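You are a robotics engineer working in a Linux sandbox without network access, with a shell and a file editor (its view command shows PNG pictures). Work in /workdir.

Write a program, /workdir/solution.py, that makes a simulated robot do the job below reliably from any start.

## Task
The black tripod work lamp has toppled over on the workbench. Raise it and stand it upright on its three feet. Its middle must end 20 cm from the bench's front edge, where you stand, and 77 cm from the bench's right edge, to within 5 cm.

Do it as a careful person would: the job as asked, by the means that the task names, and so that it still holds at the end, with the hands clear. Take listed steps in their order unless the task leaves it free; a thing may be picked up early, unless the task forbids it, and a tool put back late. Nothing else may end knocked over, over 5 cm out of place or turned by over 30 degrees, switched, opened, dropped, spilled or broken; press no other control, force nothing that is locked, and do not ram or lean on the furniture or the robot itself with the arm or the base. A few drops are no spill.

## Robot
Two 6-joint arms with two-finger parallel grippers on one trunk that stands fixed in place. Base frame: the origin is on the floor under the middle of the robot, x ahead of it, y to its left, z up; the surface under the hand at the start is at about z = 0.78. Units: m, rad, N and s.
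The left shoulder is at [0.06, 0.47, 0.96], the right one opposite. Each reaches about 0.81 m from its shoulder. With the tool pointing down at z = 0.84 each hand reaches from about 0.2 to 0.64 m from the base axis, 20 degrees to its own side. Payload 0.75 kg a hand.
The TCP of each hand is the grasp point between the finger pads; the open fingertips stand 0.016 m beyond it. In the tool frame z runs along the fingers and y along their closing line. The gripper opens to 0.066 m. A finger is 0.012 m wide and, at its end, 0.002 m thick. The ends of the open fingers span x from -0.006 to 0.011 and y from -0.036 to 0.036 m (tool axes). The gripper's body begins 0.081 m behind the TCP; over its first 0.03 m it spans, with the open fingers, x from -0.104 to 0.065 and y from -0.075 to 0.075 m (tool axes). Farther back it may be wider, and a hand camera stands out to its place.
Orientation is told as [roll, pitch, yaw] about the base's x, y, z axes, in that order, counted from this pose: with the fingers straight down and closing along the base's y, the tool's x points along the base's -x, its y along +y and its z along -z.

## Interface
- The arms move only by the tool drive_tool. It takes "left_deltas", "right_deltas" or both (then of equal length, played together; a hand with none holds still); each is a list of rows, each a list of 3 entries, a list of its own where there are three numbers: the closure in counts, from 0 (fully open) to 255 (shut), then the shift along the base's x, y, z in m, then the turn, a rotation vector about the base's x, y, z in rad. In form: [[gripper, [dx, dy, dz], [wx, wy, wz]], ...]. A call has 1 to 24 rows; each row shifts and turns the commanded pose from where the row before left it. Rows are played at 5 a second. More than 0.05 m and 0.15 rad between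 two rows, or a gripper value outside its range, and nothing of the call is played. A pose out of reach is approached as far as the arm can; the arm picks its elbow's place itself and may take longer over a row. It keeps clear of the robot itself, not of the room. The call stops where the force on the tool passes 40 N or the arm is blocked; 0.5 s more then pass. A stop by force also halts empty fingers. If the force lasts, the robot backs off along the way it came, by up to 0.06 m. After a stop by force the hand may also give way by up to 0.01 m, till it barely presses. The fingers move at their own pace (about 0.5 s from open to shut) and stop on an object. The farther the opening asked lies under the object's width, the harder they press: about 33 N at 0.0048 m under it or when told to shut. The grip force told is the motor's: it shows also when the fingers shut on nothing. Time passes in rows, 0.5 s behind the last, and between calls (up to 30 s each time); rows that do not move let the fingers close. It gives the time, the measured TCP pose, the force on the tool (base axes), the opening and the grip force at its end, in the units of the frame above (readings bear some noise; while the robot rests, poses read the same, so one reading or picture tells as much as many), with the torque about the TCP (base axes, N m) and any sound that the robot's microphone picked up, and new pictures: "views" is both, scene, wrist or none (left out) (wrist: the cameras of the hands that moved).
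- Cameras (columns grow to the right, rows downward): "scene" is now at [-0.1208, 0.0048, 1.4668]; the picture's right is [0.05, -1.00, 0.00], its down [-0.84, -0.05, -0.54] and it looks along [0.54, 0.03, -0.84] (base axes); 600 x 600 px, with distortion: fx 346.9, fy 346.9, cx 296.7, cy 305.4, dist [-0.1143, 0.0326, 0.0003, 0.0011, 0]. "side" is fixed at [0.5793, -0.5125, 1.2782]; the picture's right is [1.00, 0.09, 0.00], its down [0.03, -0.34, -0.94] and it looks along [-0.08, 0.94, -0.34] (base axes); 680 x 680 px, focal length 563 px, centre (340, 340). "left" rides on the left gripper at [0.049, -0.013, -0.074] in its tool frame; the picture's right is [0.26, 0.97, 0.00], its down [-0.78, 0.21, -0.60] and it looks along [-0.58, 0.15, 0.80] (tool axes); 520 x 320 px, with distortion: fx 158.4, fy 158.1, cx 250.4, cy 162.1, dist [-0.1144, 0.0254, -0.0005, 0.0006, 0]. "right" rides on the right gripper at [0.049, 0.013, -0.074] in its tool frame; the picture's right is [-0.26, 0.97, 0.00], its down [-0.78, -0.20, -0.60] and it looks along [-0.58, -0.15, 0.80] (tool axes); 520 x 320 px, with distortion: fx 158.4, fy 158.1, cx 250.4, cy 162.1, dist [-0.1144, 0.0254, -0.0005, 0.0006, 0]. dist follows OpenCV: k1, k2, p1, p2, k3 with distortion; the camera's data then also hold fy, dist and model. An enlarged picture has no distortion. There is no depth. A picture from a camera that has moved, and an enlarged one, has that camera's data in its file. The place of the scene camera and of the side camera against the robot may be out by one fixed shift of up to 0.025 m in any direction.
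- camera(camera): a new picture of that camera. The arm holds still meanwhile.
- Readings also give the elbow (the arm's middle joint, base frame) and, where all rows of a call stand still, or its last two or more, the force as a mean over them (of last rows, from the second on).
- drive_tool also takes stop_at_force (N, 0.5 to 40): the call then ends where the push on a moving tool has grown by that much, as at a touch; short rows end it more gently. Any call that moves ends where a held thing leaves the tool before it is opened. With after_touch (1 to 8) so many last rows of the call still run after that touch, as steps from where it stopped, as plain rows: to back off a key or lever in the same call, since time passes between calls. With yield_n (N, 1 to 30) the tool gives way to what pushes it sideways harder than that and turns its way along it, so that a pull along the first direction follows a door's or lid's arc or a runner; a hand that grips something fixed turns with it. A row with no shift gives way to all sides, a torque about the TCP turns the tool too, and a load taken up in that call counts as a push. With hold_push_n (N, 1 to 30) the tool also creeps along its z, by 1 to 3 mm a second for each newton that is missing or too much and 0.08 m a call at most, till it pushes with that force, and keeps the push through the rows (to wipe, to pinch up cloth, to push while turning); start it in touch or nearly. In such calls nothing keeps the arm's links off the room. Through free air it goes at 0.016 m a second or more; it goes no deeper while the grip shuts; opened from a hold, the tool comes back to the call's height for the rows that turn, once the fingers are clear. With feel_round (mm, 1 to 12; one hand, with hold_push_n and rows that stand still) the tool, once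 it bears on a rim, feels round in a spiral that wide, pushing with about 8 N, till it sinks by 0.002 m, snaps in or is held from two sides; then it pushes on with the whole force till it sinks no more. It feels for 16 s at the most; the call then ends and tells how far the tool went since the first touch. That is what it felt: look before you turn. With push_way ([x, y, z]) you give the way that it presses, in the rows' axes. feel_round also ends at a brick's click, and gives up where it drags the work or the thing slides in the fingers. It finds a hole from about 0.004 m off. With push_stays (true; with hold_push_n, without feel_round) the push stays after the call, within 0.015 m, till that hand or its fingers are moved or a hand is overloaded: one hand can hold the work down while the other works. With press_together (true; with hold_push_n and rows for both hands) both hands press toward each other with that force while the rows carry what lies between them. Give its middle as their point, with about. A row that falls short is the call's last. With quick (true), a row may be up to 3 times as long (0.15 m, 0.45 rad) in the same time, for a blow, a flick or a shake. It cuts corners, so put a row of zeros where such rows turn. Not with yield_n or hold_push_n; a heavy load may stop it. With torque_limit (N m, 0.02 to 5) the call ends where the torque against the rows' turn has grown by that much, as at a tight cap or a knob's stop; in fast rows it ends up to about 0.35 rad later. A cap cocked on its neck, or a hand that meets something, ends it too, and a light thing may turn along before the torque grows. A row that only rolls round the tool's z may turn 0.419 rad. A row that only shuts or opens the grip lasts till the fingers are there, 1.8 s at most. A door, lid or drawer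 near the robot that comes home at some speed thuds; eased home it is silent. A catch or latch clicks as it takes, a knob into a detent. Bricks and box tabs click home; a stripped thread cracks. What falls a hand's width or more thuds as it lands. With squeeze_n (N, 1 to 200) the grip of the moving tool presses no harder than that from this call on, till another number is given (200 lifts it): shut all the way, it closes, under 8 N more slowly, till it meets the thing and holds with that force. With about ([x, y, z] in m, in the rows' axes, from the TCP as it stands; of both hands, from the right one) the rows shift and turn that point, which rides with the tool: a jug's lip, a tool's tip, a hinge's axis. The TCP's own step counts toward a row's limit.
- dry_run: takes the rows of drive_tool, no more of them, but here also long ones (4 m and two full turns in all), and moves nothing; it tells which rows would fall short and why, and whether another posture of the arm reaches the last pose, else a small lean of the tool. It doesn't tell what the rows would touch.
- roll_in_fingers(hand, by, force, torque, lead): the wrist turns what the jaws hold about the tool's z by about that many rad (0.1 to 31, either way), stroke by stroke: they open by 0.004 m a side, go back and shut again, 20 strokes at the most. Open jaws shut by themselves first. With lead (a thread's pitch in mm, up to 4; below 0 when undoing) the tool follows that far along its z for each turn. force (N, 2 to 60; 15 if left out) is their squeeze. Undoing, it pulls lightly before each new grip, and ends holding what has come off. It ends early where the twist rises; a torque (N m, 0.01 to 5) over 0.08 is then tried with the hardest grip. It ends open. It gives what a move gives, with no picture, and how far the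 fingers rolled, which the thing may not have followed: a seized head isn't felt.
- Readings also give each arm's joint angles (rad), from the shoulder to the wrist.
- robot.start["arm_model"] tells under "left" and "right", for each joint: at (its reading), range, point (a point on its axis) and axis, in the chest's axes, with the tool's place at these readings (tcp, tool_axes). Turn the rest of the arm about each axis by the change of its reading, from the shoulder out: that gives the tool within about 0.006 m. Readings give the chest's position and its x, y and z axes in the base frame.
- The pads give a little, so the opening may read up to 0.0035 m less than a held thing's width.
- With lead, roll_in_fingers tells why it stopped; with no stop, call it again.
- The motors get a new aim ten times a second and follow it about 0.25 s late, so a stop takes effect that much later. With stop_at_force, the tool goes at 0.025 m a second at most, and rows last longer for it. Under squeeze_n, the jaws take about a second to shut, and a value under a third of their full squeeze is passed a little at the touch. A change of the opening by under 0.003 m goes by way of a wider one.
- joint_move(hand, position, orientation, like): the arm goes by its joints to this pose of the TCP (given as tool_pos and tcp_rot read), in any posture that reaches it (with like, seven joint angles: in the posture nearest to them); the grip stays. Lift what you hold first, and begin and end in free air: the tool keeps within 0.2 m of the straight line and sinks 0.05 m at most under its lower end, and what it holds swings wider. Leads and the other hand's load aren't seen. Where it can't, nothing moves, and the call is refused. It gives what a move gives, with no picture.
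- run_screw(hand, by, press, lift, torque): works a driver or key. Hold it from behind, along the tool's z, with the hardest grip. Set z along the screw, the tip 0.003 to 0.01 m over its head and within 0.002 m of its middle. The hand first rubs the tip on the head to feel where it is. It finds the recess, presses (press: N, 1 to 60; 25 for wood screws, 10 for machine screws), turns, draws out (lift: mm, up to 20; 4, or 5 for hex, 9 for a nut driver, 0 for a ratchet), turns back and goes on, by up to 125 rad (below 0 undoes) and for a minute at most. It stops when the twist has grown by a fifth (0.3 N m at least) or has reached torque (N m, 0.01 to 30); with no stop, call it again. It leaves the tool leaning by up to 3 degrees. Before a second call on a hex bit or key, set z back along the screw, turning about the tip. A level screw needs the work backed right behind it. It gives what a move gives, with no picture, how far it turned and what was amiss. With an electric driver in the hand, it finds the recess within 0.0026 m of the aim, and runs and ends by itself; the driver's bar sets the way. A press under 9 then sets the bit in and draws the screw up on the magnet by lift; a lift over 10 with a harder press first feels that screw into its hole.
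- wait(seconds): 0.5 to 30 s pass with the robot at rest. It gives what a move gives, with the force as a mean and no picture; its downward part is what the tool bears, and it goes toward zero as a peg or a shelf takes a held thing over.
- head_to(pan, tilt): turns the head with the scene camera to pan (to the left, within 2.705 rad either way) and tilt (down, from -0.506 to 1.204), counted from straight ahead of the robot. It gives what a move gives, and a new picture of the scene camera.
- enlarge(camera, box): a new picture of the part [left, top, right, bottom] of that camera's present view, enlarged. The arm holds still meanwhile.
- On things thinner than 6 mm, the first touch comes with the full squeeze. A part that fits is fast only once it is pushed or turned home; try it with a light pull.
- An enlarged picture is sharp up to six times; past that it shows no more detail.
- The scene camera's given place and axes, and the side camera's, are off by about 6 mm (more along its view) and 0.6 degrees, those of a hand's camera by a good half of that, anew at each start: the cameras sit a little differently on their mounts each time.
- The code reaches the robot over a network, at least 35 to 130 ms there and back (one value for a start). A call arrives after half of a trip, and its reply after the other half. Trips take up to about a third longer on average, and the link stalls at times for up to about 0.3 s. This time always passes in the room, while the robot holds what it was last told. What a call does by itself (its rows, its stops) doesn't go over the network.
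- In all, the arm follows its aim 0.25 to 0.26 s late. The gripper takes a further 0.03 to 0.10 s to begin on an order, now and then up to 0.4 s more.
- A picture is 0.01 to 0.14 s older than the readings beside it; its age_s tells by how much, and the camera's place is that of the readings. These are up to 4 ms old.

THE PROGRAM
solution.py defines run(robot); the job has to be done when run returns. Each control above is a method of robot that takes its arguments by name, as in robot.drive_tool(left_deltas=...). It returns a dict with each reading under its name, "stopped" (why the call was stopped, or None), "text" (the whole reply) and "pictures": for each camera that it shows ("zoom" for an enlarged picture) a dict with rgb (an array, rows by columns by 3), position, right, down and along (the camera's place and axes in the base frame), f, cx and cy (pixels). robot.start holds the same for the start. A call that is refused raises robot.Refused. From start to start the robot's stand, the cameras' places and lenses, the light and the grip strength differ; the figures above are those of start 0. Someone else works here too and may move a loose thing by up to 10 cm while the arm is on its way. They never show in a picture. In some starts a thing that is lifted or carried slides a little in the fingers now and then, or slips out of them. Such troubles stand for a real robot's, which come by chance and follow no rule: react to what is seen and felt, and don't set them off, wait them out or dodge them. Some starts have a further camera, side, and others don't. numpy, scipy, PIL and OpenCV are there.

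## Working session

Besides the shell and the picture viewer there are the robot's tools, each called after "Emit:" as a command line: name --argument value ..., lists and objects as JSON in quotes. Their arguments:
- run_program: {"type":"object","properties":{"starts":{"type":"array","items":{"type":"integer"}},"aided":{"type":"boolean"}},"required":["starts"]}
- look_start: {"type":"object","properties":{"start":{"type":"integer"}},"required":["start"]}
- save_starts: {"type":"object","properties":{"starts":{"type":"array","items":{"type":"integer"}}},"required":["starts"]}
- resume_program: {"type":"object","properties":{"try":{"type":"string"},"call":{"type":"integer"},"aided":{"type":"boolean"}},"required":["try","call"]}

Start 0 reads:
time: 0.0
left_tool_pos: [0.3069, 0.2852, 1.1175]
left_tcp_rot: [0.007, 0.007, -0.002]
left_force: [-0.5, 0.2, 0.3]
left_wrist_torque: [0.03, 0.05, -0.03]
left_grip_width: 0.0661
left_finger_force: 0.1
left_joint angles: [0.644, -0.147, 0.0, 1.545, -0.002, 1.754, 0.642]
left_elbow: [0.0715, 0.4619, 1.2676]
right_tool_pos: [0.2899, -0.0116, 1.046]
right_tcp_rot: [-0.012, 0.007, 0.0]
right_force: [1.1, -0.5, 0.5]
right_wrist_torque: [0.0, 0.07, 0.01]
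right_grip_width: 0.066
right_finger_force: 0.0
right_joint angles: [1.107, 0.641, 0.0, 0.658, 0.002, 1.857, 1.105]
right_elbow: [0.1622, -0.2659, 1.1634]
chest position: [0.0001, 0.0001, 0.96]
chest axes: [[1.0, -0.0002, 0.0], [0.0002, 1.0, 0.0], [0.0, 0.0, 1.0]]
head pan, tilt: [0.056, 1.0]
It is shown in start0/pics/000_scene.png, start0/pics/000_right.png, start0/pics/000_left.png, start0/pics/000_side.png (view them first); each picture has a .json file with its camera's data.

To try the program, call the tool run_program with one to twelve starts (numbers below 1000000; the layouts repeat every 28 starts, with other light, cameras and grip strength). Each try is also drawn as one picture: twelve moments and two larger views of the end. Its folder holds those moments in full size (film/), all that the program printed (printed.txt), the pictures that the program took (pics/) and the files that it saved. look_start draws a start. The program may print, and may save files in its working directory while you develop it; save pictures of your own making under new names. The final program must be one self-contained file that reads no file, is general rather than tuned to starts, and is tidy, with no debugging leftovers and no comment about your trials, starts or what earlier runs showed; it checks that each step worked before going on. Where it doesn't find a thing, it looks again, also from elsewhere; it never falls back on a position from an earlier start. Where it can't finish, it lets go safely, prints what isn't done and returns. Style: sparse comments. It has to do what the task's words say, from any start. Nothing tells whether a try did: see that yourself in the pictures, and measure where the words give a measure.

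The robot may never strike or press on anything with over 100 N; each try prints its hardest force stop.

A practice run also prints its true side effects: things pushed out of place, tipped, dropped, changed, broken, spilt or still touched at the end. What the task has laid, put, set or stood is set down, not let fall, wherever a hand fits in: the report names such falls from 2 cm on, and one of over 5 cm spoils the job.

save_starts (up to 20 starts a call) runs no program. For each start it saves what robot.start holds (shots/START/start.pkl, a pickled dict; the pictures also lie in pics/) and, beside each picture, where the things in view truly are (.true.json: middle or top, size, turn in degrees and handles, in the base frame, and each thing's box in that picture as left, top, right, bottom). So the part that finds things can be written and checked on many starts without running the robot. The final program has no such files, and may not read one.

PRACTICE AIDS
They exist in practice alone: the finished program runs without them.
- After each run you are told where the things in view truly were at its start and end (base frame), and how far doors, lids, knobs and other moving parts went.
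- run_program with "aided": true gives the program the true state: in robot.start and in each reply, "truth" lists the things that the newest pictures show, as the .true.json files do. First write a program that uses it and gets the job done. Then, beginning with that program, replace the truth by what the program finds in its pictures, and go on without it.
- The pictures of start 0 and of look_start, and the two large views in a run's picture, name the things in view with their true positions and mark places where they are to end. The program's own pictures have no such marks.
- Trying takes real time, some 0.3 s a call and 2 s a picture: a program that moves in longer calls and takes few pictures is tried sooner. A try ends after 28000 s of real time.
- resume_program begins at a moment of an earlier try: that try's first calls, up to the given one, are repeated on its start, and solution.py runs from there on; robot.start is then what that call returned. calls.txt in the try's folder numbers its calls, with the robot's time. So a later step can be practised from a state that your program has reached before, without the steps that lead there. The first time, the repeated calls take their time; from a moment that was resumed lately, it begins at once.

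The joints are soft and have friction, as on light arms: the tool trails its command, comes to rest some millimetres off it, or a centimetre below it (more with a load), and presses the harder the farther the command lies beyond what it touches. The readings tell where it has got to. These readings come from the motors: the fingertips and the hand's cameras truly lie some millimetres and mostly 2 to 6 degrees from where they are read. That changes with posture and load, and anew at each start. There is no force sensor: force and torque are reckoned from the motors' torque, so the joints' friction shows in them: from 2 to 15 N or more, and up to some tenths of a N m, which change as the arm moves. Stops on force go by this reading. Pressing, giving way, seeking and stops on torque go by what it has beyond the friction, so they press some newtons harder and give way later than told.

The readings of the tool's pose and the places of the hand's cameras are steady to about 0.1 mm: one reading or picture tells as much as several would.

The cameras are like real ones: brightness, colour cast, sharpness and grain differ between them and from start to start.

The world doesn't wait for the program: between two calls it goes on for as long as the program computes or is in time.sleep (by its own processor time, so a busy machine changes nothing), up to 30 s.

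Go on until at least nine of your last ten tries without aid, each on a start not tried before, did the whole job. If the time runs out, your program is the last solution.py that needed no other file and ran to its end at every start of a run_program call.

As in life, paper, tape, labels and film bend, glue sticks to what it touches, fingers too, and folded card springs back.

```bash
cd /workdir; ls -laR . | head -50; cat start0/pics/*.json; nproc; free -g; python3 -c "import cv2, scipy, numpy, PIL; print(cv2.__version__, scipy.__version__, numpy.__version__, PIL.__version__)"; python3 --version
```

```text
.:
total 16
drwxr-xr-x  4 agent agent 4096 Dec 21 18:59 .
drwxr-xr-x 22 root  root  4096 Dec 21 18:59 ..
drwxr-xr-x  2 agent agent 4096 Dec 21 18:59 pics
drwxr-xr-x  3 agent agent 4096 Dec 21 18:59 start0

./pics:
total 8
drwxr-xr-x 2 agent agent 4096 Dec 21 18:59 .
drwxr-xr-x 4 agent agent 4096 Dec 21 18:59 ..

./start0:
total 12
drwxr-xr-x 3 agent agent 4096 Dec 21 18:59 .
drwxr-xr-x 4 agent agent 4096 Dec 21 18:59 ..
drwxr-xr-x 2 agent agent 4096 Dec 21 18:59 pics

./start0/pics:
total 1720
drwxr-xr-x 2 agent agent   4096 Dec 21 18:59 .
drwxr-xr-x 3 agent agent   4096 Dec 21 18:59 ..
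-rw-r--r-- 1 agent agent    274 Jan  1  1970 000_left.json
-rw-r--r-- 1 agent agent 234825 Jan  1  1970 000_left.png
-rw-r--r-- 1 agent agent    277 Jan  1  1970 000_right.json
-rw-r--r-- 1 agent agent 242604 Jan  1  1970 000_right.png
-rw-r--r-- 1 agent agent    277 Jan  1  1970 000_scene.json
-rw-r--r-- 1 agent agent 503278 Jan  1  1970 000_scene.png
-rw-r--r-- 1 agent agent    195 Jan  1  1970 000_side.json
-rw-r--r-- 1 agent agent 747242 Jan  1  1970 000_side.png
{"position": [0.2584, 0.2718, 1.1916], "right": [-0.2551, 0.9669, 0.008], "down": [0.7803, 0.201, 0.5923], "along": [0.571, 0.1573, -0.8057], "f": 158.4, "cx": 250.4, "cy": 162.1, "fy": 158.1, "dist": [-0.1144, 0.0254, -0.0005, 0.0006, 0], "model": "radial", "age_s": 0.024}{"position": [0.2413, 0.0026, 1.1199], "right": [0.2554, 0.9668, -0.0143], "down": [0.7802, -0.1974, 0.5935], "along": [0.571, -0.1627, -0.8047], "f": 158.4, "cx": 250.4, "cy": 162.1, "fy": 158.1, "dist": [-0.1144, 0.0254, -0.0005, 0.0006, 0], "model": "radial", "age_s": 0.02}{"position": [-0.1208, 0.0048, 1.4668], "right": [0.0549, -0.9985, 0.0], "down": [-0.8401, -0.0461, -0.5405], "along": [0.5397, 0.0296, -0.8413], "f": 346.9, "cx": 296.7, "cy": 305.4, "fy": 346.9, "dist": [-0.1143, 0.0326, 0.0003, 0.0011, 0], "model": "radial", "age_s": 0.033}{"position": [0.5793, -0.5125, 1.2782], "right": [0.9961, 0.088, 0.0], "down": [0.0299, -0.3387, -0.9404], "along": [-0.0828, 0.9368, -0.34], "f": 563.4, "cx": 340.0, "cy": 340.0, "age_s": 0.022}2
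               total        used        free      shared  buff/cache   available
Mem:               3           0           3           0           0           3
Swap:              0           0           0
4.12.0 1.16.1 2.3.5 12.3.0
Python 3.13.15
```

View /workdir/start0/pics/000_scene.png

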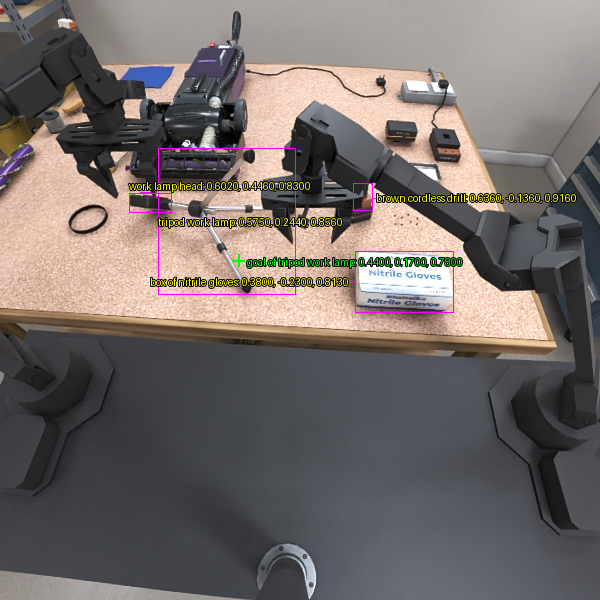

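View /workdir/start0/pics/000_right.png

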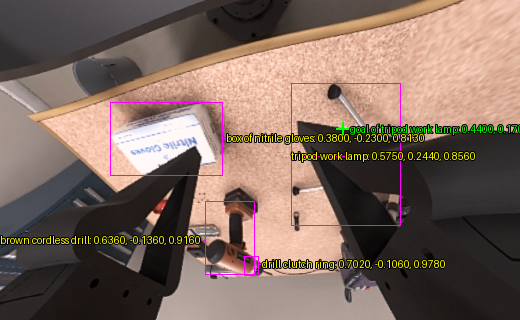

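View /workdir/start0/pics/000_left.png

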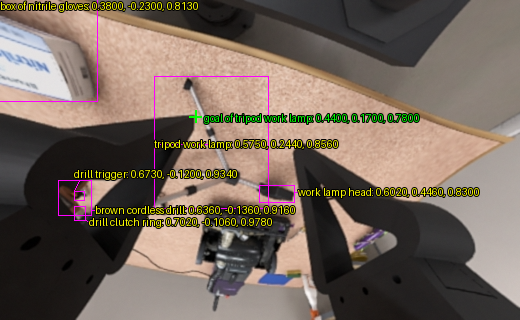

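View /workdir/start0/pics/000_side.png

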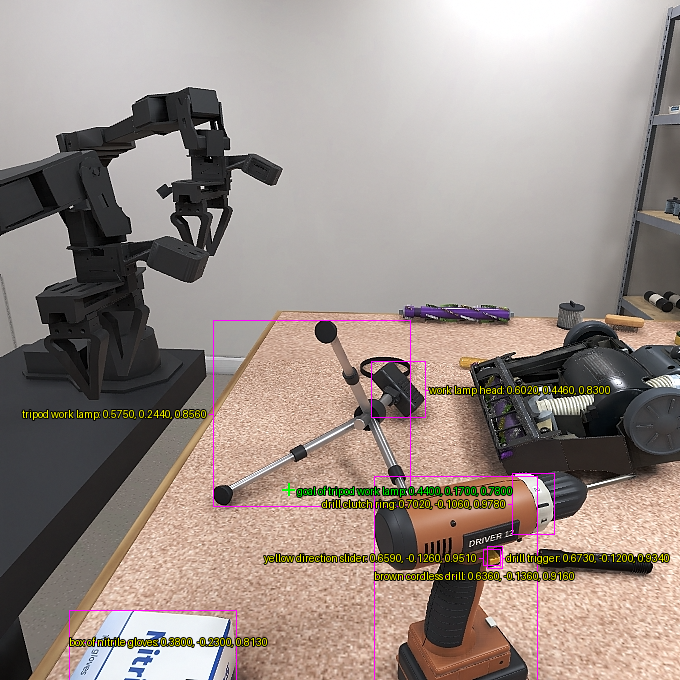

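Emit:
save_starts --starts '[0,1,2,3,4,5,6,7,8,9,10,11,12,13,14,15,16,17,18,19]'

```text
shots/0: start.pkl, pics/000_scene.true.json, pics/000_right.true.json, pics/000_left.true.json, pics/000_side.true.json
shots/1: start.pkl, pics/000_scene.true.json, pics/000_right.true.json, pics/000_left.true.json, pics/000_side.true.json
shots/2: start.pkl, pics/000_scene.true.json, pics/000_right.true.json, pics/000_left.true.json, pics/000_side.true.json
shots/3: start.pkl, pics/000_scene.true.json, pics/000_right.true.json, pics/000_left.true.json, pics/000_side.true.json
shots/4: start.pkl, pics/000_scene.true.json, pics/000_right.true.json, pics/000_left.true.json, pics/000_side.true.json
shots/5: start.pkl, pics/000_scene.true.json, pics/000_right.true.json, pics/000_left.true.json, pics/000_side.true.json
shots/6: start.pkl, pics/000_scene.true.json, pics/000_right.true.json, pics/000_left.true.json, pics/000_side.true.json
shots/7: start.pkl, pics/000_scene.true.json, pics/000_right.true.json, pics/000_left.true.json, pics/000_side.true.json
shots/8: start.pkl, pics/000_scene.true.json, pics/000_right.true.json, pics/000_left.true.json, pics/000_side.true.json
shots/9: start.pkl, pics/000_scene.true.json, pics/000_right.true.json, pics/000_left.true.json, pics/000_side.true.json
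shots/10: start.pkl, pics/000_scene.true.json, pics/000_right.true.json, pics/000_left.true.json, pics/000_side.true.json
shots/11: start.pkl, pics/000_scene.true.json, pics/000_right.true.json, pics/000_left.true.json, pics/000_side.true.json
shots/12: start.pkl, pics/000_scene.true.json, pics/000_right.true.json, pics/000_left.true.json, pics/000_side.true.json
shots/13: start.pkl, pics/000_scene.true.json, pics/000_right.true.json, pics/000_left.true.json, pics/000_side.true.json
shots/14: start.pkl, pics/000_scene.true.json, pics/000_right.true.json, pics/000_left.true.json, pics/000_side.true.json
shots/15: start.pkl, pics/000_scene.true.json, pics/000_right.true.json, pics/000_left.true.json, pics/000_side.true.json
shots/16: start.pkl, pics/000_scene.true.json, pics/000_right.true.json, pics/000_left.true.json, pics/000_side.true.json
shots/17: start.pkl, pics/000_scene.true.json, pics/000_right.true.json, pics/000_left.true.json, pics/000_side.true.json
shots/18: start.pkl, pics/000_scene.true.json, pics/000_right.true.json, pics/000_left.true.json, pics/000_side.true.json
shots/19: start.pkl, pics/000_scene.true.json, pics/000_right.true.json, pics/000_left.true.json, pics/000_side.true.json
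```

Emit:
save_starts --starts '[20,21,22,23,24,25,26,27,28,29,30,31,32,33,34,35,36,37,38,39]'

```text
shots/20: start.pkl, pics/000_scene.true.json, pics/000_right.true.json, pics/000_left.true.json, pics/000_side.true.json
shots/21: start.pkl, pics/000_scene.true.json, pics/000_right.true.json, pics/000_left.true.json, pics/000_side.true.json
shots/22: start.pkl, pics/000_scene.true.json, pics/000_right.true.json, pics/000_left.true.json, pics/000_side.true.json
shots/23: start.pkl, pics/000_scene.true.json, pics/000_right.true.json, pics/000_left.true.json, pics/000_side.true.json
shots/24: start.pkl, pics/000_scene.true.json, pics/000_right.true.json, pics/000_left.true.json, pics/000_side.true.json
shots/25: start.pkl, pics/000_scene.true.json, pics/000_right.true.json, pics/000_left.true.json, pics/000_side.true.json
shots/26: start.pkl, pics/000_scene.true.json, pics/000_right.true.json, pics/000_left.true.json, pics/000_side.true.json
shots/27: start.pkl, pics/000_scene.true.json, pics/000_right.true.json, pics/000_left.true.json, pics/000_side.true.json
shots/28: start.pkl, pics/000_scene.true.json, pics/000_right.true.json, pics/000_left.true.json, pics/000_side.true.json
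shots/29: start.pkl, pics/000_scene.true.json, pics/000_right.true.json, pics/000_left.true.json, pics/000_side.true.json
shots/30: start.pkl, pics/000_scene.true.json, pics/000_right.true.json, pics/000_left.true.json, pics/000_side.true.json
shots/31: start.pkl, pics/000_scene.true.json, pics/000_right.true.json, pics/000_left.true.json, pics/000_side.true.json
shots/32: start.pkl, pics/000_scene.true.json, pics/000_right.true.json, pics/000_left.true.json, pics/000_side.true.json
shots/33: start.pkl, pics/000_scene.true.json, pics/000_right.true.json, pics/000_left.true.json, pics/000_side.true.json
shots/34: start.pkl, pics/000_scene.true.json, pics/000_right.true.json, pics/000_left.true.json, pics/000_side.true.json
shots/35: start.pkl, pics/000_scene.true.json, pics/000_right.true.json, pics/000_left.true.json, pics/000_side.true.json
shots/36: start.pkl, pics/000_scene.true.json, pics/000_right.true.json, pics/000_left.true.json, pics/000_side.true.json
shots/37: start.pkl, pics/000_scene.true.json, pics/000_right.true.json, pics/000_left.true.json, pics/000_side.true.json
shots/38: start.pkl, pics/000_scene.true.json, pics/000_right.true.json, pics/000_left.true.json, pics/000_side.true.json
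shots/39: start.pkl, pics/000_scene.true.json, pics/000_right.true.json, pics/000_left.true.json, pics/000_side.true.json
```

```bash
cd /workdir; ls -R shots/0 shots/1; cat shots/0/pics/000_scene.true.json; echo; cat shots/0/pics/000_side.true.json; echo; python3 -c "
import pickle
d=pickle.load(open('shots/0/start.pkl','rb'))
for k,v in d.items():
    if k=='pictures':
        for c,p in v.items(): print(c,{kk:(vv if kk!='rgb' else vv.shape) for kk,vv in p.items()})
    else: print(k,':',repr(v))
"
```

```text
shots/0:
pics
start.pkl

shots/0/pics:
000_left.json
000_left.png
000_left.true.json
000_right.json
000_right.png
000_right.true.json
000_scene.json
000_scene.png
000_scene.true.json
000_side.json
000_side.png
000_side.true.json

shots/1:
pics
start.pkl

shots/1/pics:
000_left.json
000_left.png
000_left.true.json
000_right.json
000_right.png
000_right.true.json
000_scene.json
000_scene.png
000_scene.true.json
000_side.json
000_side.png
000_side.true.json
{"time_s": 0.0, "things": [{"name": "tripod work lamp", "centre": [0.575, 0.244, 0.856], "size": [0.323, 0.304, 0.325], "yaw": 1.0, "tilt": 98, "foot_top_z": [0.629, 1.083], "box": [158, 148, 295, 294]}, {"name": "bench front edge", "top": [0.38, 0.25, 0.78], "size": [1.56, 0.25], "yaw": -90.0}, {"name": "box of nitrile gloves", "centre": [0.38, -0.23, 0.813], "size": [0.215, 0.122, 0.066], "yaw": -90.0, "tilt": 0, "foot_top_z": [0.78, 0.846], "box": [355, 251, 453, 312]}, {"name": "brown cordless drill", "centre": [0.636, -0.136, 0.916], "size": [0.126, 0.057, 0.18], "yaw": 25.0, "tilt": 180, "foot_top_z": [0.826, 1.006], "box": [353, 183, 372, 210]}, {"name": "yellow direction slider", "centre": [0.659, -0.126, 0.951], "moves": "slides", "axis": [0.42, -0.91, 0.0], "now": 0.0, "shut_open": [-0.005, 0.005]}, {"name":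 "drill trigger", "centre": [0.673, -0.12, 0.934], "moves": "slides", "axis": [-0.91, -0.42, 0.0], "now": -0.0, "shut_open": [0.0, 0.008]}, {"name": "drill clutch ring", "centre": [0.702, -0.106, 0.978], "moves": "turns", "axis": [0.91, 0.42, 0.0], "pivot": [0.703, -0.106, 0.978], "now": 60.0, "shut_open": [0.0, 120.0]}, {"name": "work lamp head", "centre": [0.602, 0.446, 0.83], "moves": "turns", "axis": [-0.68, 0.31, 0.66], "pivot": [0.588, 0.401, 0.836], "now": -0.0, "shut_open": [0.0, 50.0], "box": [129, 193, 171, 212]}]}
{"time_s": 0.0, "things": [{"name": "tripod work lamp", "centre": [0.575, 0.244, 0.856], "size": [0.323, 0.304, 0.325], "yaw": 1.0, "tilt": 98, "foot_top_z": [0.629, 1.083], "box": [213, 320, 410, 506]}, {"name": "bench front edge", "top": [0.38, 0.25, 0.78], "size": [1.56, 0.25], "yaw": -90.0}, {"name": "box of nitrile gloves", "centre": [0.38, -0.23, 0.813], "size": [0.215, 0.122, 0.066], "yaw": -90.0, "tilt": 0, "foot_top_z": [0.78, 0.846], "box": [69, 610, 236, 680]}, {"name": "brown cordless drill", "centre": [0.636, -0.136, 0.916], "size": [0.126, 0.057, 0.18], "yaw": 25.0, "tilt": 180, "foot_top_z": [0.826, 1.006], "box": [374, 476, 537, 680]}, {"name": "yellow direction slider", "centre": [0.659, -0.126, 0.951], "moves": "slides", "axis": [0.42, -0.91, 0.0], "now": 0.0, "shut_open": [-0.005, 0.005], "box": [483, 549, 500, 565]}, {"name": "drill trigger", "centre": [0.673, -0.12, 0.934], "moves": "slides", "axis": [-0.91, -0.42, 0.0], "now": -0.0, "shut_open": [0.0, 0.008], "box": [487, 546, 502, 568]}, {"name": "drill clutch ring", "centre": [0.702, -0.106, 0.978], "moves": "turns", "axis": [0.91, 0.42, 0.0], "pivot": [0.703, -0.106, 0.978], "now": 60.0, "shut_open": [0.0, 120.0], "box": [512, 473, 554, 534]}, {"name": "work lamp head", "centre":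 [0.602, 0.446, 0.83], "moves": "turns", "axis": [-0.68, 0.31, 0.66], "pivot": [0.588, 0.401, 0.836], "now": -0.0, "shut_open": [0.0, 50.0], "box": [371, 361, 425, 417]}]}
stopped : None
text : 'time: 0.0\nleft_tool_pos: [0.3069, 0.2852, 1.1175]\nleft_tcp_rot: [0.007, 0.007, -0.002]\nleft_force: [-0.5, 0.2, 0.3]\nleft_wrist_torque: [0.03, 0.05, -0.03]\nleft_grip_width: 0.0661\nleft_finger_force: 0.1\nleft_joint angles: [0.644, -0.147, 0.0, 1.545, -0.002, 1.754, 0.642]\nleft_elbow: [0.0715, 0.4619, 1.2676]\nright_tool_pos: [0.2899, -0.0116, 1.046]\nright_tcp_rot: [-0.012, 0.007, 0.0]\nright_force: [1.1, -0.5, 0.5]\nright_wrist_torque: [0.0, 0.07, 0.01]\nright_grip_width: 0.066\nright_finger_force: 0.0\nright_joint angles: [1.107, 0.641, 0.0, 0.658, 0.002, 1.857, 1.105]\nright_elbow: [0.1622, -0.2659, 1.1634]\nchest position: [0.0001, 0.0001, 0.96]\nchest axes: [[1.0, -0.0002, 0.0], [0.0002, 1.0, 0.0], [0.0, 0.0, 1.0]]\nhead pan, tilt: [0.056, 1.0]'
time : 0.0
left_tool_pos : [0.3069, 0.2852, 1.1175]
left_tcp_rot : [0.007, 0.007, -0.002]
left_force : [-0.5, 0.2, 0.3]
left_wrist_torque : [0.03, 0.05, -0.03]
left_grip_width : 0.0661
left_finger_force : 0.1
left_joint angles : [0.644, -0.147, 0.0, 1.545, -0.002, 1.754, 0.642]
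left_elbow : [0.0715, 0.4619, 1.2676]
right_tool_pos : [0.2899, -0.0116, 1.046]
right_tcp_rot : [-0.012, 0.007, 0.0]
right_force : [1.1, -0.5, 0.5]
right_wrist_torque : [0.0, 0.07, 0.01]
right_grip_width : 0.066
right_finger_force : 0.0
right_joint angles : [1.107, 0.641, 0.0, 0.658, 0.002, 1.857, 1.105]
right_elbow : [0.1622, -0.2659, 1.1634]
chest position : [0.0001, 0.0001, 0.96]
chest axes : [[1.0, -0.0002, 0.0], [0.0002, 1.0, 0.0], [0.0, 0.0, 1.0]]
head pan, tilt : [0.056, 1.0]
scene {'position': array([-0.1208,  0.0048,  1.4668]), 'right': array([ 0.0549, -0.9985,  0.    ]), 'down': array([-0.8401, -0.0461, -0.5405]), 'along': array([ 0.5397,  0.0296, -0.8413]), 'f': 346.9, 'cx': 296.7, 'cy': 305.4, 'fy': 346.9, 'dist': array([-0.1143,  0.0326,  0.0003,  0.0011,  0.    ]), 'model': 'radial', 'age_s': 0.033, 'rgb': (600, 600, 3)}
right {'position': array([0.2413, 0.0026, 1.1199]), 'right': array([ 0.2554,  0.9668, -0.0143]), 'down': array([ 0.7802, -0.1974,  0.5935]), 'along': array([ 0.571 , -0.1627, -0.8047]), 'f': 158.4, 'cx': 250.4, 'cy': 162.1, 'fy': 158.1, 'dist': array([-0.1144,  0.0254, -0.0005,  0.0006,  0.    ]), 'model': 'radial', 'age_s': 0.02, 'rgb': (320, 520, 3)}
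left {'position': array([0.2584, 0.2718, 1.1916]), 'right': array([-0.2551,  0.9669,  0.008 ]), 'down': array([0.7803, 0.201 , 0.5923]), 'along': array([ 0.571 ,  0.1573, -0.8057]), 'f': 158.4, 'cx': 250.4, 'cy': 162.1, 'fy': 158.1, 'dist': array([-0.1144,  0.0254, -0.0005,  0.0006,  0.    ]), 'model': 'radial', 'age_s': 0.024, 'rgb': (320, 520, 3)}
side {'position': array([ 0.5793, -0.5125,  1.2782]), 'right': array([0.9961, 0.088 , 0.    ]), 'down': array([ 0.0299, -0.3387, -0.9404]), 'along': array([-0.0828,  0.9368, -0.34  ]), 'f': 563.4, 'cx': 340.0, 'cy': 340.0, 'age_s': 0.022, 'rgb': (680, 680, 3)}
arm_model : {'left': {'at': [0.64333, -0.14748, 0.0, 1.54479, -0.00122, 1.75423, 0.64158], 'range': [[-3.05433, 3.05433], [-1.81514, 1.22173], [0.0, 0.0], [0.03491, 3.10669], [-3.05433, 3.05433], [-1.8326, 2.19911], [-3.05433, 3.05433]], 'point': [[0.06, 0.47, -0.048], [0.06, 0.47, 0.0], [0.06, 0.47, 0.0], [0.0719, 0.4611, 0.3055], [0.2295, 0.3429, 0.34], [0.3083, 0.2838, 0.3573], [0.3075, 0.2846, 0.2525]], 'axis': [[0.0, 0.0, -1.0], [0.5999, 0.8001, 0.0], [0.0, 0.0, 0.0], [0.5999, 0.8001, 0.0], [-0.7881, 0.5909, -0.1726], [0.5997, 0.8002, 0.0012], [0.0073, -0.0069, 1.0]], 'slides': [False, False, False, False, False, False, False], 'tcp': [0.3069, 0.2852, 0.1575], 'tool_axes': [[-1.0, 0.0007, 0.0065], [0.0008, 1.0, 0.0069], [-0.0065, 0.0069, -1.0]]}, 'right': {'at': [1.10584, 0.64001, 0.0, 0.65834, 0.00122, 1.85773, 1.10444], 'range': [[-3.05433, 3.05433], [-1.81514, 1.22173], [0.0, 0.0], [0.03491, 3.10669], [-3.05433, 3.05433], [-1.8326, 2.19911], [-3.05433, 3.05433]], 'point': [[0.06, -0.47, -0.0481], [0.06, -0.47, 0.0], [0.06, -0.47, 0.0], [0.1617, -0.2672, 0.2051], [0.2481, -0.095, 0.2589], [0.2913, -0.0089, 0.2858], [0.2905, -0.0102, 0.1811]], 'axis': [[0.0, 0.0,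 1.0], [-0.8939, 0.4484, 0.0], [0.0, 0.0, 0.0], [-0.8939, 0.4484, 0.0], [0.4318, 0.8609, 0.2692], [-0.894, 0.4481, 0.0011], [-0.0074, -0.0124, -0.9999]], 'slides': [False, False, False, False, False, False, False], 'tcp': [0.2899, -0.0114, 0.0861], 'tool_axes': [[-1.0, -0.0009, 0.0066], [-0.0009, 0.9999, -0.0124], [-0.0066, -0.0124, -0.9999]]}}
```

```bash
cd /workdir; cat > tab.py <<'E'
import json,pickle,glob,os
for s in range(40):
    d=pickle.load(open(f'shots/{s}/start.pkl','rb'))
    T={}
    for c in ['scene','side','left','right']:
        p=f'shots/{s}/pics/000_{c}.true.json'
        if os.path.exists(p):
            for t in json.load(open(p))['things']: T.setdefault(t['name'],t)
    L=T['tripod work lamp'];H=T.get('work lamp head',{});B=T.get('bench front edge',{})
    print(s,list(d['pictures']), 'lamp',L['centre'],L['size'],L['yaw'],L['tilt'],'head',H.get('centre'),H.get('pivot'),H.get('axis'),H.get('now'),'bench',B.get('top'),B.get('size'),B.get('yaw'))
    print('     ',[(n,t.get('centre')) for n,t in T.items() if 'size' in t and n not in('tripod work lamp','bench front edge')], d['left_tool_pos'],d['right_tool_pos'],d['pictures']['scene']['position'],d['head pan, tilt'],d['chest position'])
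E
python3 tab.py
```

```text
0 ['scene', 'right', 'left', 'side'] lamp [0.575, 0.244, 0.856] [0.323, 0.304, 0.325] 1.0 98 head [0.602, 0.446, 0.83] [0.588, 0.401, 0.836] [-0.68, 0.31, 0.66] -0.0 bench [0.38, 0.25, 0.78] [1.56, 0.25] -90.0
      [('box of nitrile gloves', [0.38, -0.23, 0.813]), ('brown cordless drill', [0.636, -0.136, 0.916])] [0.3069, 0.2852, 1.1175] [0.2899, -0.0116, 1.046] [-0.1208  0.0048  1.4668] [0.056, 1.0] [0.0001, 0.0001, 0.96]
1 ['scene', 'right', 'left', 'side'] lamp [0.525, 0.194, 0.856] [0.323, 0.304, 0.325] 1.0 98 head [0.551, 0.396, 0.83] [0.538, 0.352, 0.836] [-0.68, 0.31, 0.66] -0.0 bench [0.33, 0.2, 0.78] [1.56, 0.25] -90.0
      [('box of nitrile gloves', [0.33, -0.28, 0.813]), ('brown cordless drill', [0.586, -0.186, 0.916]), ('brown-band battery', [0.605, -0.177, 0.811])] [0.3003, 0.292, 1.1445] [0.2882, -0.0299, 1.0457] [-1.2770e-01 -6.0000e-04  1.4604e+00] [-0.007, 1.077] [-0.0, -0.0001, 0.9601]
2 ['scene', 'right', 'left', 'side'] lamp [0.575, 0.194, 0.856] [0.323, 0.304, 0.325] 1.0 98 head None None None None bench [0.38, 0.2, 0.78] [1.56, 0.25] -90.0
      [('box of nitrile gloves', [0.38, -0.28, 0.813]), ('brown cordless drill', [0.636, -0.186, 0.916])] [0.3089, 0.2832, 1.1699] [0.2859, -0.0501, 1.0804] [-0.1144 -0.0048  1.4736] [-0.052, 0.925] [-0.0001, -0.0, 0.96]
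3 ['scene', 'right', 'left', 'side'] lamp [0.575, 0.244, 0.856] [0.323, 0.304, 0.325] 1.0 98 head None None None None bench [0.38, 0.25, 0.78] [1.56, 0.25] -90.0
      [('box of nitrile gloves', [0.38, -0.23, 0.813]), ('spare screw', [0.634, -0.46, 0.787]), ('red screw tray', [0.65, -0.44, 0.79]), ('brown cordless drill', [0.636, -0.136, 0.916])] [0.3111, 0.2799, 1.1639] [0.3958, -0.4695, 1.0364] [-0.1068  0.002   1.483 ] [0.021, 0.827] [0.0001, 0.0001, 0.9599]
4 ['scene', 'right', 'left', 'side'] lamp [0.525, 0.194, 0.856] [0.323, 0.304, 0.325] 1.0 98 head [0.551, 0.396, 0.83] [0.538, 0.352, 0.836] [-0.68, 0.31, 0.66] -0.0 bench [0.33, 0.2, 0.78] [1.56, 0.25] -90.0
      [('box of nitrile gloves', [0.33, -0.28, 0.813]), ('brown cordless drill', [0.586, -0.186, 0.916]), ('brown-band battery', [0.605, -0.177, 0.811])] [0.3196, 0.2706, 1.0905] [0.2895, -0.0176, 1.0462] [-0.1248 -0.004   1.463 ] [-0.049, 1.045] [0.0002, -0.0001, 0.9601]
5 ['scene', 'right', 'left', 'side'] lamp [0.575, 0.194, 0.856] [0.323, 0.304, 0.325] 1.0 98 head [0.602, 0.396, 0.83] [0.588, 0.351, 0.836] [-0.68, 0.31, 0.66] -0.0 bench [0.38, 0.2, 0.78] [1.56, 0.25] -90.0
      [('box of nitrile gloves', [0.38, -0.28, 0.813]), ('brown cordless drill', [0.636, -0.186, 0.916])] [0.3197, 0.2703, 1.1227] [0.2904, -0.0011, 1.0455] [-0.1102 -0.0016  1.4784] [-0.017, 0.873] [-0.0001, 0.0002, 0.9598]
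6 ['scene', 'right', 'left', 'side'] lamp [0.575, 0.244, 0.856] [0.323, 0.304, 0.325] 1.0 98 head [0.601, 0.446, 0.83] [0.588, 0.402, 0.836] [-0.68, 0.31, 0.66] -0.0 bench [0.38, 0.25, 0.78] [1.56, 0.25] -90.0
      [('box of nitrile gloves', [0.38, -0.23, 0.813]), ('spare screw', [0.634, -0.46, 0.787]), ('red screw tray', [0.65, -0.44, 0.79]), ('brown cordless drill', [0.636, -0.136, 0.916])] [0.4117, 0.4231, 1.1015] [0.3965, -0.471, 1.0368] [-0.1118  0.0042  1.4765] [0.044, 0.894] [-0.0001, 0.0, 0.96]
7 ['scene', 'right', 'left', 'side'] lamp [0.525, 0.194, 0.856] [0.323, 0.304, 0.325] 1.0 98 head None None None None bench [0.33, 0.2, 0.78] [1.56, 0.25] -90.0
      [('box of nitrile gloves', [0.33, -0.28, 0.813]), ('brown cordless drill', [0.586, -0.186, 0.916]), ('brown-band battery', [0.605, -0.177, 0.811])] [0.2749, 0.224, 1.1475] [0.2884, -0.0319, 1.0459] [-0.1173 -0.0025  1.4703] [-0.028, 0.962] [0.0, 0.0002, 0.96]
8 ['scene', 'right', 'left', 'side'] lamp [0.575, 0.194, 0.856] [0.323, 0.304, 0.325] 1.0 98 head None None None None bench [0.38, 0.2, 0.78] [1.56, 0.25] -90.0
      [('box of nitrile gloves', [0.38, -0.28, 0.813]), ('brown cordless drill', [0.636, -0.186, 0.916])] [0.3169, 0.2739, 1.1621] [0.2899, -0.0037, 1.0459] [-0.1115 -0.0016  1.4769] [-0.016, 0.89] [-0.0002, -0.0, 0.9598]
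9 ['scene', 'right', 'left', 'side'] lamp [0.575, 0.244, 0.856] [0.323, 0.304, 0.325] 1.0 98 head None None None None bench [0.38, 0.25, 0.78] [1.56, 0.25] -90.0
      [('box of nitrile gloves', [0.38, -0.23, 0.813]), ('brown cordless drill', [0.636, -0.136, 0.916])] [0.3064, 0.2851, 1.1658] [0.2899, 0.0026, 1.0458] [-1.060e-01  6.000e-04  1.484e+00] [0.005, 0.817] [-0.0, -0.0, 0.96]
10 ['scene', 'right', 'left', 'side'] lamp [0.525, 0.194, 0.856] [0.323, 0.304, 0.325] 1.0 98 head [0.552, 0.396, 0.83] [0.538, 0.351, 0.836] [-0.68, 0.31, 0.66] -0.0 bench [0.33, 0.2, 0.78] [1.56, 0.25] -90.0
      [('box of nitrile gloves', [0.33, -0.28, 0.813]), ('brown cordless drill', [0.586, -0.186, 0.916]), ('brown-band battery', [0.605, -0.178, 0.811])] [0.2982, 0.2937, 1.1648] [0.29, 0.0053, 1.0456] [-1.1870e-01 -7.0000e-04  1.4688e+00] [-0.009, 0.977] [0.0001, 0.0001, 0.96]
11 ['scene', 'right', 'left', 'side'] lamp [0.575, 0.194, 0.856] [0.323, 0.304, 0.325] 1.0 98 head [0.602, 0.396, 0.83] [0.588, 0.351, 0.836] [-0.68, 0.31, 0.66] -0.0 bench [0.38, 0.2, 0.78] [1.56, 0.25] -90.0
      [('box of nitrile gloves', [0.38, -0.28, 0.813]), ('brown cordless drill', [0.636, -0.186, 0.916])] [0.341, 0.2427, 1.072] [0.2872, -0.0378, 1.0818] [-0.1043 -0.005   1.4868] [-0.049, 0.791] [0.0001, 0.0001, 0.96]
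12 ['scene', 'right', 'left', 'side'] lamp [0.575, 0.244, 0.856] [0.323, 0.304, 0.325] 1.0 98 head None None None None bench [0.38, 0.25, 0.78] [1.56, 0.25] -90.0
      [('box of nitrile gloves', [0.38, -0.23, 0.813]), ('red screw tray', [0.65, -0.44, 0.79]), ('brown cordless drill', [0.636, -0.136, 0.916])] [0.2898, 0.3023, 1.1663] [0.396, -0.4696, 1.0367] [-0.1006  0.0022  1.4924] [0.021, 0.735] [0.0003, -0.0001, 0.9601]
13 ['scene', 'right', 'left', 'side'] lamp [0.525, 0.194, 0.856] [0.323, 0.304, 0.325] 1.0 98 head [0.551, 0.396, 0.83] [0.538, 0.352, 0.836] [-0.68, 0.31, 0.66] -0.0 bench [0.33, 0.2, 0.78] [1.56, 0.25] -90.0
      [('box of nitrile gloves', [0.33, -0.28, 0.813]), ('brown cordless drill', [0.586, -0.186, 0.916]), ('brown-band battery', [0.605, -0.177, 0.811])] [0.3085, 0.2833, 1.1393] [0.2867, -0.04, 1.0459] [-0.1245 -0.0043  1.4633] [-0.052, 1.042] [-0.0, -0.0, 0.9601]
14 ['scene', 'right', 'left', 'side'] lamp [0.575, 0.194, 0.856] [0.323, 0.304, 0.325] 1.0 98 head None None None None bench [0.38, 0.2, 0.78] [1.56, 0.25] -90.0
      [('box of nitrile gloves', [0.38, -0.28, 0.813]), ('brown cordless drill', [0.636, -0.186, 0.916])] [0.304, 0.2878, 1.1767] [0.2878, -0.0371, 1.0461] [-0.1202 -0.0045  1.4674] [-0.051, 0.993] [0.0, 0.0, 0.96]
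15 ['scene', 'right', 'left', 'side'] lamp [0.575, 0.244, 0.856] [0.323, 0.304, 0.325] 1.0 98 head [0.601, 0.446, 0.83] [0.588, 0.402, 0.836] [-0.68, 0.31, 0.66] -0.0 bench [0.38, 0.25, 0.78] [1.56, 0.25] -90.0
      [('box of nitrile gloves', [0.38, -0.23, 0.813]), ('brown cordless drill', [0.636, -0.136, 0.916])] [0.4173, 0.4183, 1.0866] [0.2887, -0.0279, 1.0455] [-0.1178  0.0054  1.4699] [0.059, 0.965] [0.0001, -0.0, 0.9598]
16 ['scene', 'right', 'left', 'side'] lamp [0.525, 0.194, 0.856] [0.323, 0.304, 0.325] 1.0 98 head [0.552, 0.396, 0.83] [0.538, 0.351, 0.836] [-0.68, 0.31, 0.66] -0.0 bench [0.33, 0.2, 0.78] [1.56, 0.25] -90.0
      [('box of nitrile gloves', [0.33, -0.28, 0.813]), ('brown cordless drill', [0.586, -0.186, 0.916]), ('brown-band battery', [0.605, -0.178, 0.811])] [0.3477, 0.279, 1.1006] [0.2897, -0.0153, 1.0458] [-0.1224 -0.0022  1.4651] [-0.026, 1.019] [-0.0001, 0.0001, 0.96]
17 ['scene', 'right', 'left', 'side'] lamp [0.575, 0.194, 0.856] [0.323, 0.304, 0.325] 1.0 98 head [0.601, 0.396, 0.83] [0.588, 0.352, 0.836] [-0.68, 0.31, 0.66] -0.0 bench [0.38, 0.2, 0.78] [1.56, 0.25] -90.0
      [('box of nitrile gloves', [0.38, -0.28, 0.813]), ('brown cordless drill', [0.636, -0.186, 0.916])] [0.4009, 0.3915, 1.113] [0.2879, -0.0349, 1.0457] [-1.1960e-01 -3.0000e-04  1.4679e+00] [-0.003, 0.988] [0.0001, 0.0, 0.9598]
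18 ['scene', 'right', 'left', 'side'] lamp [0.575, 0.244, 0.856] [0.323, 0.304, 0.325] 1.0 98 head None None None None bench [0.38, 0.25, 0.78] [1.56, 0.25] -90.0
      [('box of nitrile gloves', [0.38, -0.23, 0.813]), ('brown cordless drill', [0.636, -0.136, 0.916])] [0.2895, 0.303, 1.1568] [0.2899, 0.0079, 1.0459] [-0.1206  0.0037  1.4669] [0.044, 1.0] [-0.0, 0.0, 0.96]
19 ['scene', 'right', 'left', 'side'] lamp [0.525, 0.194, 0.856] [0.323, 0.304, 0.325] 1.0 98 head [0.551, 0.396, 0.83] [0.538, 0.352, 0.836] [-0.68, 0.31, 0.66] -0.0 bench [0.33, 0.2, 0.78] [1.56, 0.25] -90.0
      [('box of nitrile gloves', [0.33, -0.28, 0.813]), ('brown cordless drill', [0.586, -0.186, 0.916]), ('brown-band battery', [0.605, -0.177, 0.811])] [0.2895, 0.3027, 1.1584] [0.2886, -0.0239, 1.0457] [-0.1068 -0.006   1.4832] [-0.061, 0.824] [0.0001, -0.0, 0.9599]
20 ['scene', 'right', 'left', 'side'] lamp [0.575, 0.194, 0.856] [0.323, 0.304, 0.325] 1.0 98 head [0.601, 0.396, 0.83] [0.588, 0.352, 0.836] [-0.68, 0.31, 0.66] -0.0 bench [0.38, 0.2, 0.78] [1.56, 0.25] -90.0
      [('box of nitrile gloves', [0.38, -0.28, 0.813]), ('brown cordless drill', [0.636, -0.186, 0.916])] [0.335, 0.2512, 1.0978] [0.2895, -0.0205, 1.0456] [-0.1149 -0.002   1.4729] [-0.023, 0.932] [0.0001, 0.0, 0.9601]
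21 ['scene', 'right', 'left', 'side'] lamp [0.525, 0.194, 0.856] [0.323, 0.304, 0.325] 1.0 98 head [0.551, 0.396, 0.83] [0.538, 0.352, 0.836] [-0.68, 0.31, 0.66] -0.0 bench [0.33, 0.2, 0.78] [1.56, 0.25] -90.0
      [('box of nitrile gloves', [0.33, -0.28, 0.813]), ('brown cordless drill', [0.586, -0.186, 0.916]), ('brown-band battery', [0.605, -0.177, 0.811])] [0.3117, 0.2803, 1.1597] [0.2881, -0.0325, 1.0462] [-0.1277 -0.0031  1.4606] [-0.038, 1.075] [-0.0001, 0.0001, 0.9602]
22 ['scene', 'right', 'left', 'side'] lamp [0.575, 0.194, 0.856] [0.323, 0.304, 0.325] 1.0 98 head None None None None bench [0.38, 0.2, 0.78] [1.56, 0.25] -90.0
      [('box of nitrile gloves', [0.38, -0.28, 0.813]), ('brown cordless drill', [0.636, -0.186, 0.916])] [0.286, 0.2097, 1.1192] [0.2892, -0.0192, 1.0459] [-0.1217 -0.0025  1.4658] [-0.03, 1.012] [0.0002, 0.0001, 0.9599]
23 ['scene', 'right', 'left', 'side'] lamp [0.575, 0.194, 0.856] [0.323, 0.304, 0.325] 1.0 98 head None None None None bench [0.38, 0.2, 0.78] [1.56, 0.25] -90.0
      [('box of nitrile gloves', [0.38, -0.28, 0.813]), ('brown cordless drill', [0.636, -0.186, 0.916])] [0.2765, 0.2226, 1.132] [0.2882, -0.0334, 1.0466] [-0.1124 -0.0054  1.476 ] [-0.058, 0.899] [-0.0, -0.0003, 0.9598]
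24 ['scene', 'right', 'left', 'side'] lamp [0.575, 0.194, 0.856] [0.323, 0.304, 0.325] 1.0 98 head [0.602, 0.396, 0.83] [0.588, 0.351, 0.836] [-0.68, 0.31, 0.66] -0.0 bench [0.38, 0.2, 0.78] [1.56, 0.25] -90.0
      [('box of nitrile gloves', [0.38, -0.28, 0.813]), ('brown cordless drill', [0.636, -0.186, 0.916])] [0.3226, 0.2662, 1.1059] [0.2883, -0.0326, 1.0457] [-0.1128 -0.0031  1.4754] [-0.033, 0.906] [-0.0003, 0.0001, 0.96]
25 ['scene', 'right', 'left', 'side'] lamp [0.575, 0.194, 0.856] [0.323, 0.304, 0.325] 1.0 98 head [0.601, 0.396, 0.83] [0.588, 0.352, 0.836] [-0.68, 0.31, 0.66] -0.0 bench [0.38, 0.2, 0.78] [1.56, 0.25] -90.0
      [('box of nitrile gloves', [0.38, -0.28, 0.813]), ('brown cordless drill', [0.636, -0.186, 0.916])] [0.327, 0.262, 1.11] [0.2902, -0.0045, 1.0464] [-0.1194 -0.0045  1.4681] [-0.052, 0.984] [-0.0001, -0.0001, 0.9601]
26 ['scene', 'right', 'left', 'side'] lamp [0.575, 0.194, 0.856] [0.323, 0.304, 0.325] 1.0 98 head [0.601, 0.396, 0.83] [0.588, 0.352, 0.836] [-0.68, 0.31, 0.66] -0.0 bench [0.38, 0.2, 0.78] [1.56, 0.25] -90.0
      [('box of nitrile gloves', [0.38, -0.28, 0.813]), ('brown cordless drill', [0.636, -0.186, 0.916])] [0.3319, 0.3039, 1.1241] [0.29, -0.0062, 1.0458] [-1.1730e-01 -8.0000e-04  1.4702e+00] [-0.009, 0.962] [0.0, -0.0, 0.9599]
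27 ['scene', 'right', 'left', 'side'] lamp [0.575, 0.194, 0.856] [0.323, 0.304, 0.325] 1.0 98 head None None None None bench [0.38, 0.2, 0.78] [1.56, 0.25] -90.0
      [('box of nitrile gloves', [0.38, -0.28, 0.813]), ('brown cordless drill', [0.636, -0.186, 0.916])] [0.2826, 0.2141, 1.1448] [0.288, -0.0336, 1.0458] [-0.1188 -0.0015  1.4687] [-0.017, 0.979] [-0.0, 0.0001, 0.96]
28 ['scene', 'right', 'left', 'side'] lamp [0.575, 0.244, 0.856] [0.323, 0.304, 0.325] 1.0 98 head None None None None bench [0.38, 0.25, 0.78] [1.56, 0.25] -90.0
      [('box of nitrile gloves', [0.38, -0.23, 0.813]), ('brown cordless drill', [0.636, -0.136, 0.916]), ('brown-band battery', [0.655, -0.128, 0.811])] [0.2771, 0.3144, 1.1671] [0.2889, -0.0262, 1.0467] [-1.0150e-01 -7.0000e-04  1.4909e+00] [-0.007, 0.75] [0.0001, 0.0001, 0.9599]
29 ['scene', 'right', 'left', 'side'] lamp [0.525, 0.194, 0.856] [0.323, 0.304, 0.325] 1.0 98 head [0.552, 0.396, 0.83] [0.538, 0.351, 0.836] [-0.68, 0.31, 0.66] -0.0 bench [0.33, 0.2, 0.78] [1.56, 0.25] -90.0
      [('box of nitrile gloves', [0.33, -0.28, 0.813]), ('brown cordless drill', [0.586, -0.186, 0.916]), ('black sole plate', [0.812, 0.35, 0.861]), ('brown-band battery', [0.605, -0.178, 0.811])] [0.4161, 0.3749, 1.0787] [0.2901, -0.0039, 1.0456] [-1.2810e-01  5.0000e-04  1.4601e+00] [0.005, 1.082] [-0.0, 0.0, 0.96]
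30 ['scene', 'right', 'left', 'side'] lamp [0.575, 0.194, 0.856] [0.323, 0.304, 0.325] 1.0 98 head [0.601, 0.396, 0.83] [0.588, 0.352, 0.836] [-0.68, 0.31, 0.66] -0.0 bench [0.38, 0.2, 0.78] [1.56, 0.25] -90.0
      [('box of nitrile gloves', [0.38, -0.28, 0.813]), ('brown cordless drill', [0.636, -0.186, 0.916])] [0.4007, 0.3952, 1.0817] [0.2851, -0.0527, 1.047] [-0.1134 -0.005   1.4748] [-0.054, 0.911] [-0.0, 0.0, 0.9602]
31 ['scene', 'right', 'left', 'side'] lamp [0.575, 0.244, 0.856] [0.323, 0.304, 0.325] 1.0 98 head [0.601, 0.446, 0.83] [0.588, 0.402, 0.836] [-0.68, 0.31, 0.66] -0.0 bench [0.38, 0.25, 0.78] [1.56, 0.25] -90.0
      [('box of nitrile gloves', [0.38, -0.23, 0.813]), ('red screw tray', [0.65, -0.44, 0.79]), ('brown cordless drill', [0.636, -0.136, 0.916])] [0.3021, 0.3719, 1.0999] [0.3958, -0.4694, 1.0364] [-1.0510e-01  1.2000e-03  1.4854e+00] [0.01, 0.803] [0.0001, -0.0001, 0.9599]
32 ['scene', 'right', 'left', 'side'] lamp [0.525, 0.194, 0.856] [0.323, 0.304, 0.325] 1.0 98 head [0.552, 0.396, 0.83] [0.538, 0.351, 0.836] [-0.68, 0.31, 0.66] -0.0 bench [0.33, 0.2, 0.78] [1.56, 0.25] -90.0
      [('box of nitrile gloves', [0.33, -0.28, 0.813]), ('brown cordless drill', [0.586, -0.186, 0.916]), ('worn brush roll', [0.736, 0.35, 0.82]), ('black sole plate', [0.812, 0.35, 0.861]), ('brown-band battery', [0.605, -0.178, 0.811])] [0.4277, 0.3661, 1.0735] [0.2862, -0.0455, 1.0469] [-1.2350e-01 -1.0000e-03  1.4642e+00] [-0.012, 1.031] [-0.0001, 0.0001, 0.9601]
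33 ['scene', 'right', 'left', 'side'] lamp [0.575, 0.194, 0.856] [0.323, 0.304, 0.325] 1.0 98 head [0.602, 0.396, 0.83] [0.588, 0.351, 0.836] [-0.68, 0.31, 0.66] -0.0 bench [0.38, 0.2, 0.78] [1.56, 0.25] -90.0
      [('box of nitrile gloves', [0.38, -0.28, 0.813]), ('brown cordless drill', [0.636, -0.186, 0.916])] [0.4217, 0.3804, 1.0737] [0.2898, -0.0137, 1.0453] [-0.1196 -0.0016  1.4679] [-0.019, 0.988] [0.0001, -0.0, 0.96]
34 ['scene', 'right', 'left', 'side'] lamp [0.575, 0.244, 0.856] [0.323, 0.304, 0.325] 1.0 98 head None None None None bench [0.38, 0.25, 0.78] [1.56, 0.25] -90.0
      [('box of nitrile gloves', [0.38, -0.23, 0.813]), ('brown cordless drill', [0.636, -0.136, 0.916])] [0.2918, 0.3002, 1.1663] [0.2894, -0.0155, 1.0456] [-0.1236  0.0028  1.4642] [0.033, 1.031] [0.0001, 0.0002, 0.9601]
35 ['scene', 'right', 'left', 'side'] lamp [0.525, 0.194, 0.856] [0.323, 0.304, 0.325] 1.0 98 head [0.551, 0.396, 0.83] [0.538, 0.352, 0.836] [-0.68, 0.31, 0.66] -0.0 bench [0.33, 0.2, 0.78] [1.56, 0.25] -90.0
      [('box of nitrile gloves', [0.33, -0.28, 0.813]), ('brown cordless drill', [0.586, -0.186, 0.916]), ('brown-band battery', [0.605, -0.177, 0.811])] [0.3727, 0.411, 1.1028] [0.29, -0.0054, 1.0456] [-0.1218 -0.0042  1.4658] [-0.049, 1.012] [0.0, 0.0001, 0.9601]
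36 ['scene', 'right', 'left', 'side'] lamp [0.575, 0.194, 0.856] [0.323, 0.304, 0.325] 1.0 98 head [0.601, 0.396, 0.83] [0.588, 0.352, 0.836] [-0.68, 0.31, 0.66] -0.0 bench [0.38, 0.2, 0.78] [1.56, 0.25] -90.0
      [('box of nitrile gloves', [0.38, -0.28, 0.813]), ('brown cordless drill', [0.636, -0.186, 0.916])] [0.3465, 0.3281, 1.1292] [0.2873, -0.0368, 1.0465] [-0.1036 -0.0045  1.4877] [-0.044, 0.78] [-0.0, -0.0001, 0.9599]
37 ['scene', 'right', 'left', 'side'] lamp [0.575, 0.244, 0.856] [0.323, 0.304, 0.325] 1.0 98 head None None None None bench [0.38, 0.25, 0.78] [1.56, 0.25] -90.0
      [('box of nitrile gloves', [0.38, -0.23, 0.813]), ('brown cordless drill', [0.636, -0.136, 0.916])] [0.3173, 0.2726, 1.1426] [0.2899, -0.0041, 1.0462] [-1.0840e-01  1.0000e-04  1.4807e+00] [0.0, 0.85] [-0.0, 0.0, 0.9599]
38 ['scene', 'right', 'left', 'side'] lamp [0.525, 0.194, 0.856] [0.323, 0.304, 0.325] 1.0 98 head [0.552, 0.396, 0.83] [0.538, 0.351, 0.836] [-0.68, 0.31, 0.66] -0.0 bench [0.33, 0.2, 0.78] [1.56, 0.25] -90.0
      [('box of nitrile gloves', [0.33, -0.28, 0.813]), ('brown cordless drill', [0.586, -0.186, 0.916]), ('brown-band battery', [0.605, -0.178, 0.811]), ('worn brush roll', [0.736, 0.35, 0.82])] [0.3674, 0.3989, 1.0741] [0.2901, 0.0028, 1.0454] [-0.126  -0.0037  1.462 ] [-0.045, 1.058] [0.0002, -0.0, 0.96]
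39 ['scene', 'right', 'left', 'side'] lamp [0.575, 0.194, 0.856] [0.323, 0.304, 0.325] 1.0 98 head None None None None bench [0.38, 0.2, 0.78] [1.56, 0.25] -90.0
      [('box of nitrile gloves', [0.38, -0.28, 0.813]), ('brown cordless drill', [0.636, -0.186, 0.916])] [0.2979, 0.2946, 1.151] [0.2894, -0.0075, 1.0465] [-0.1061 -0.0059  1.4842] [-0.058, 0.815] [-0.0001, -0.0001, 0.9599]
```

```bash
cd /workdir; mkdir -p v; python3 -c "
from PIL import Image, ImageDraw
for k in range(3):
    M=Image.new('RGB',(1800,1600))
    for i in range(12):
        s=k*12+i
        im=Image.open(f'shots/{s}/pics/000_scene.png').convert('RGB').crop((0,0,600,400))
        ImageDraw.Draw(im).text((5,5),str(s),fill='yellow')
        M.paste(im,((i%3)*600,(i//3)*400))
    M.save(f'v/m{k}.png')
"
```

```text
(no output)
```

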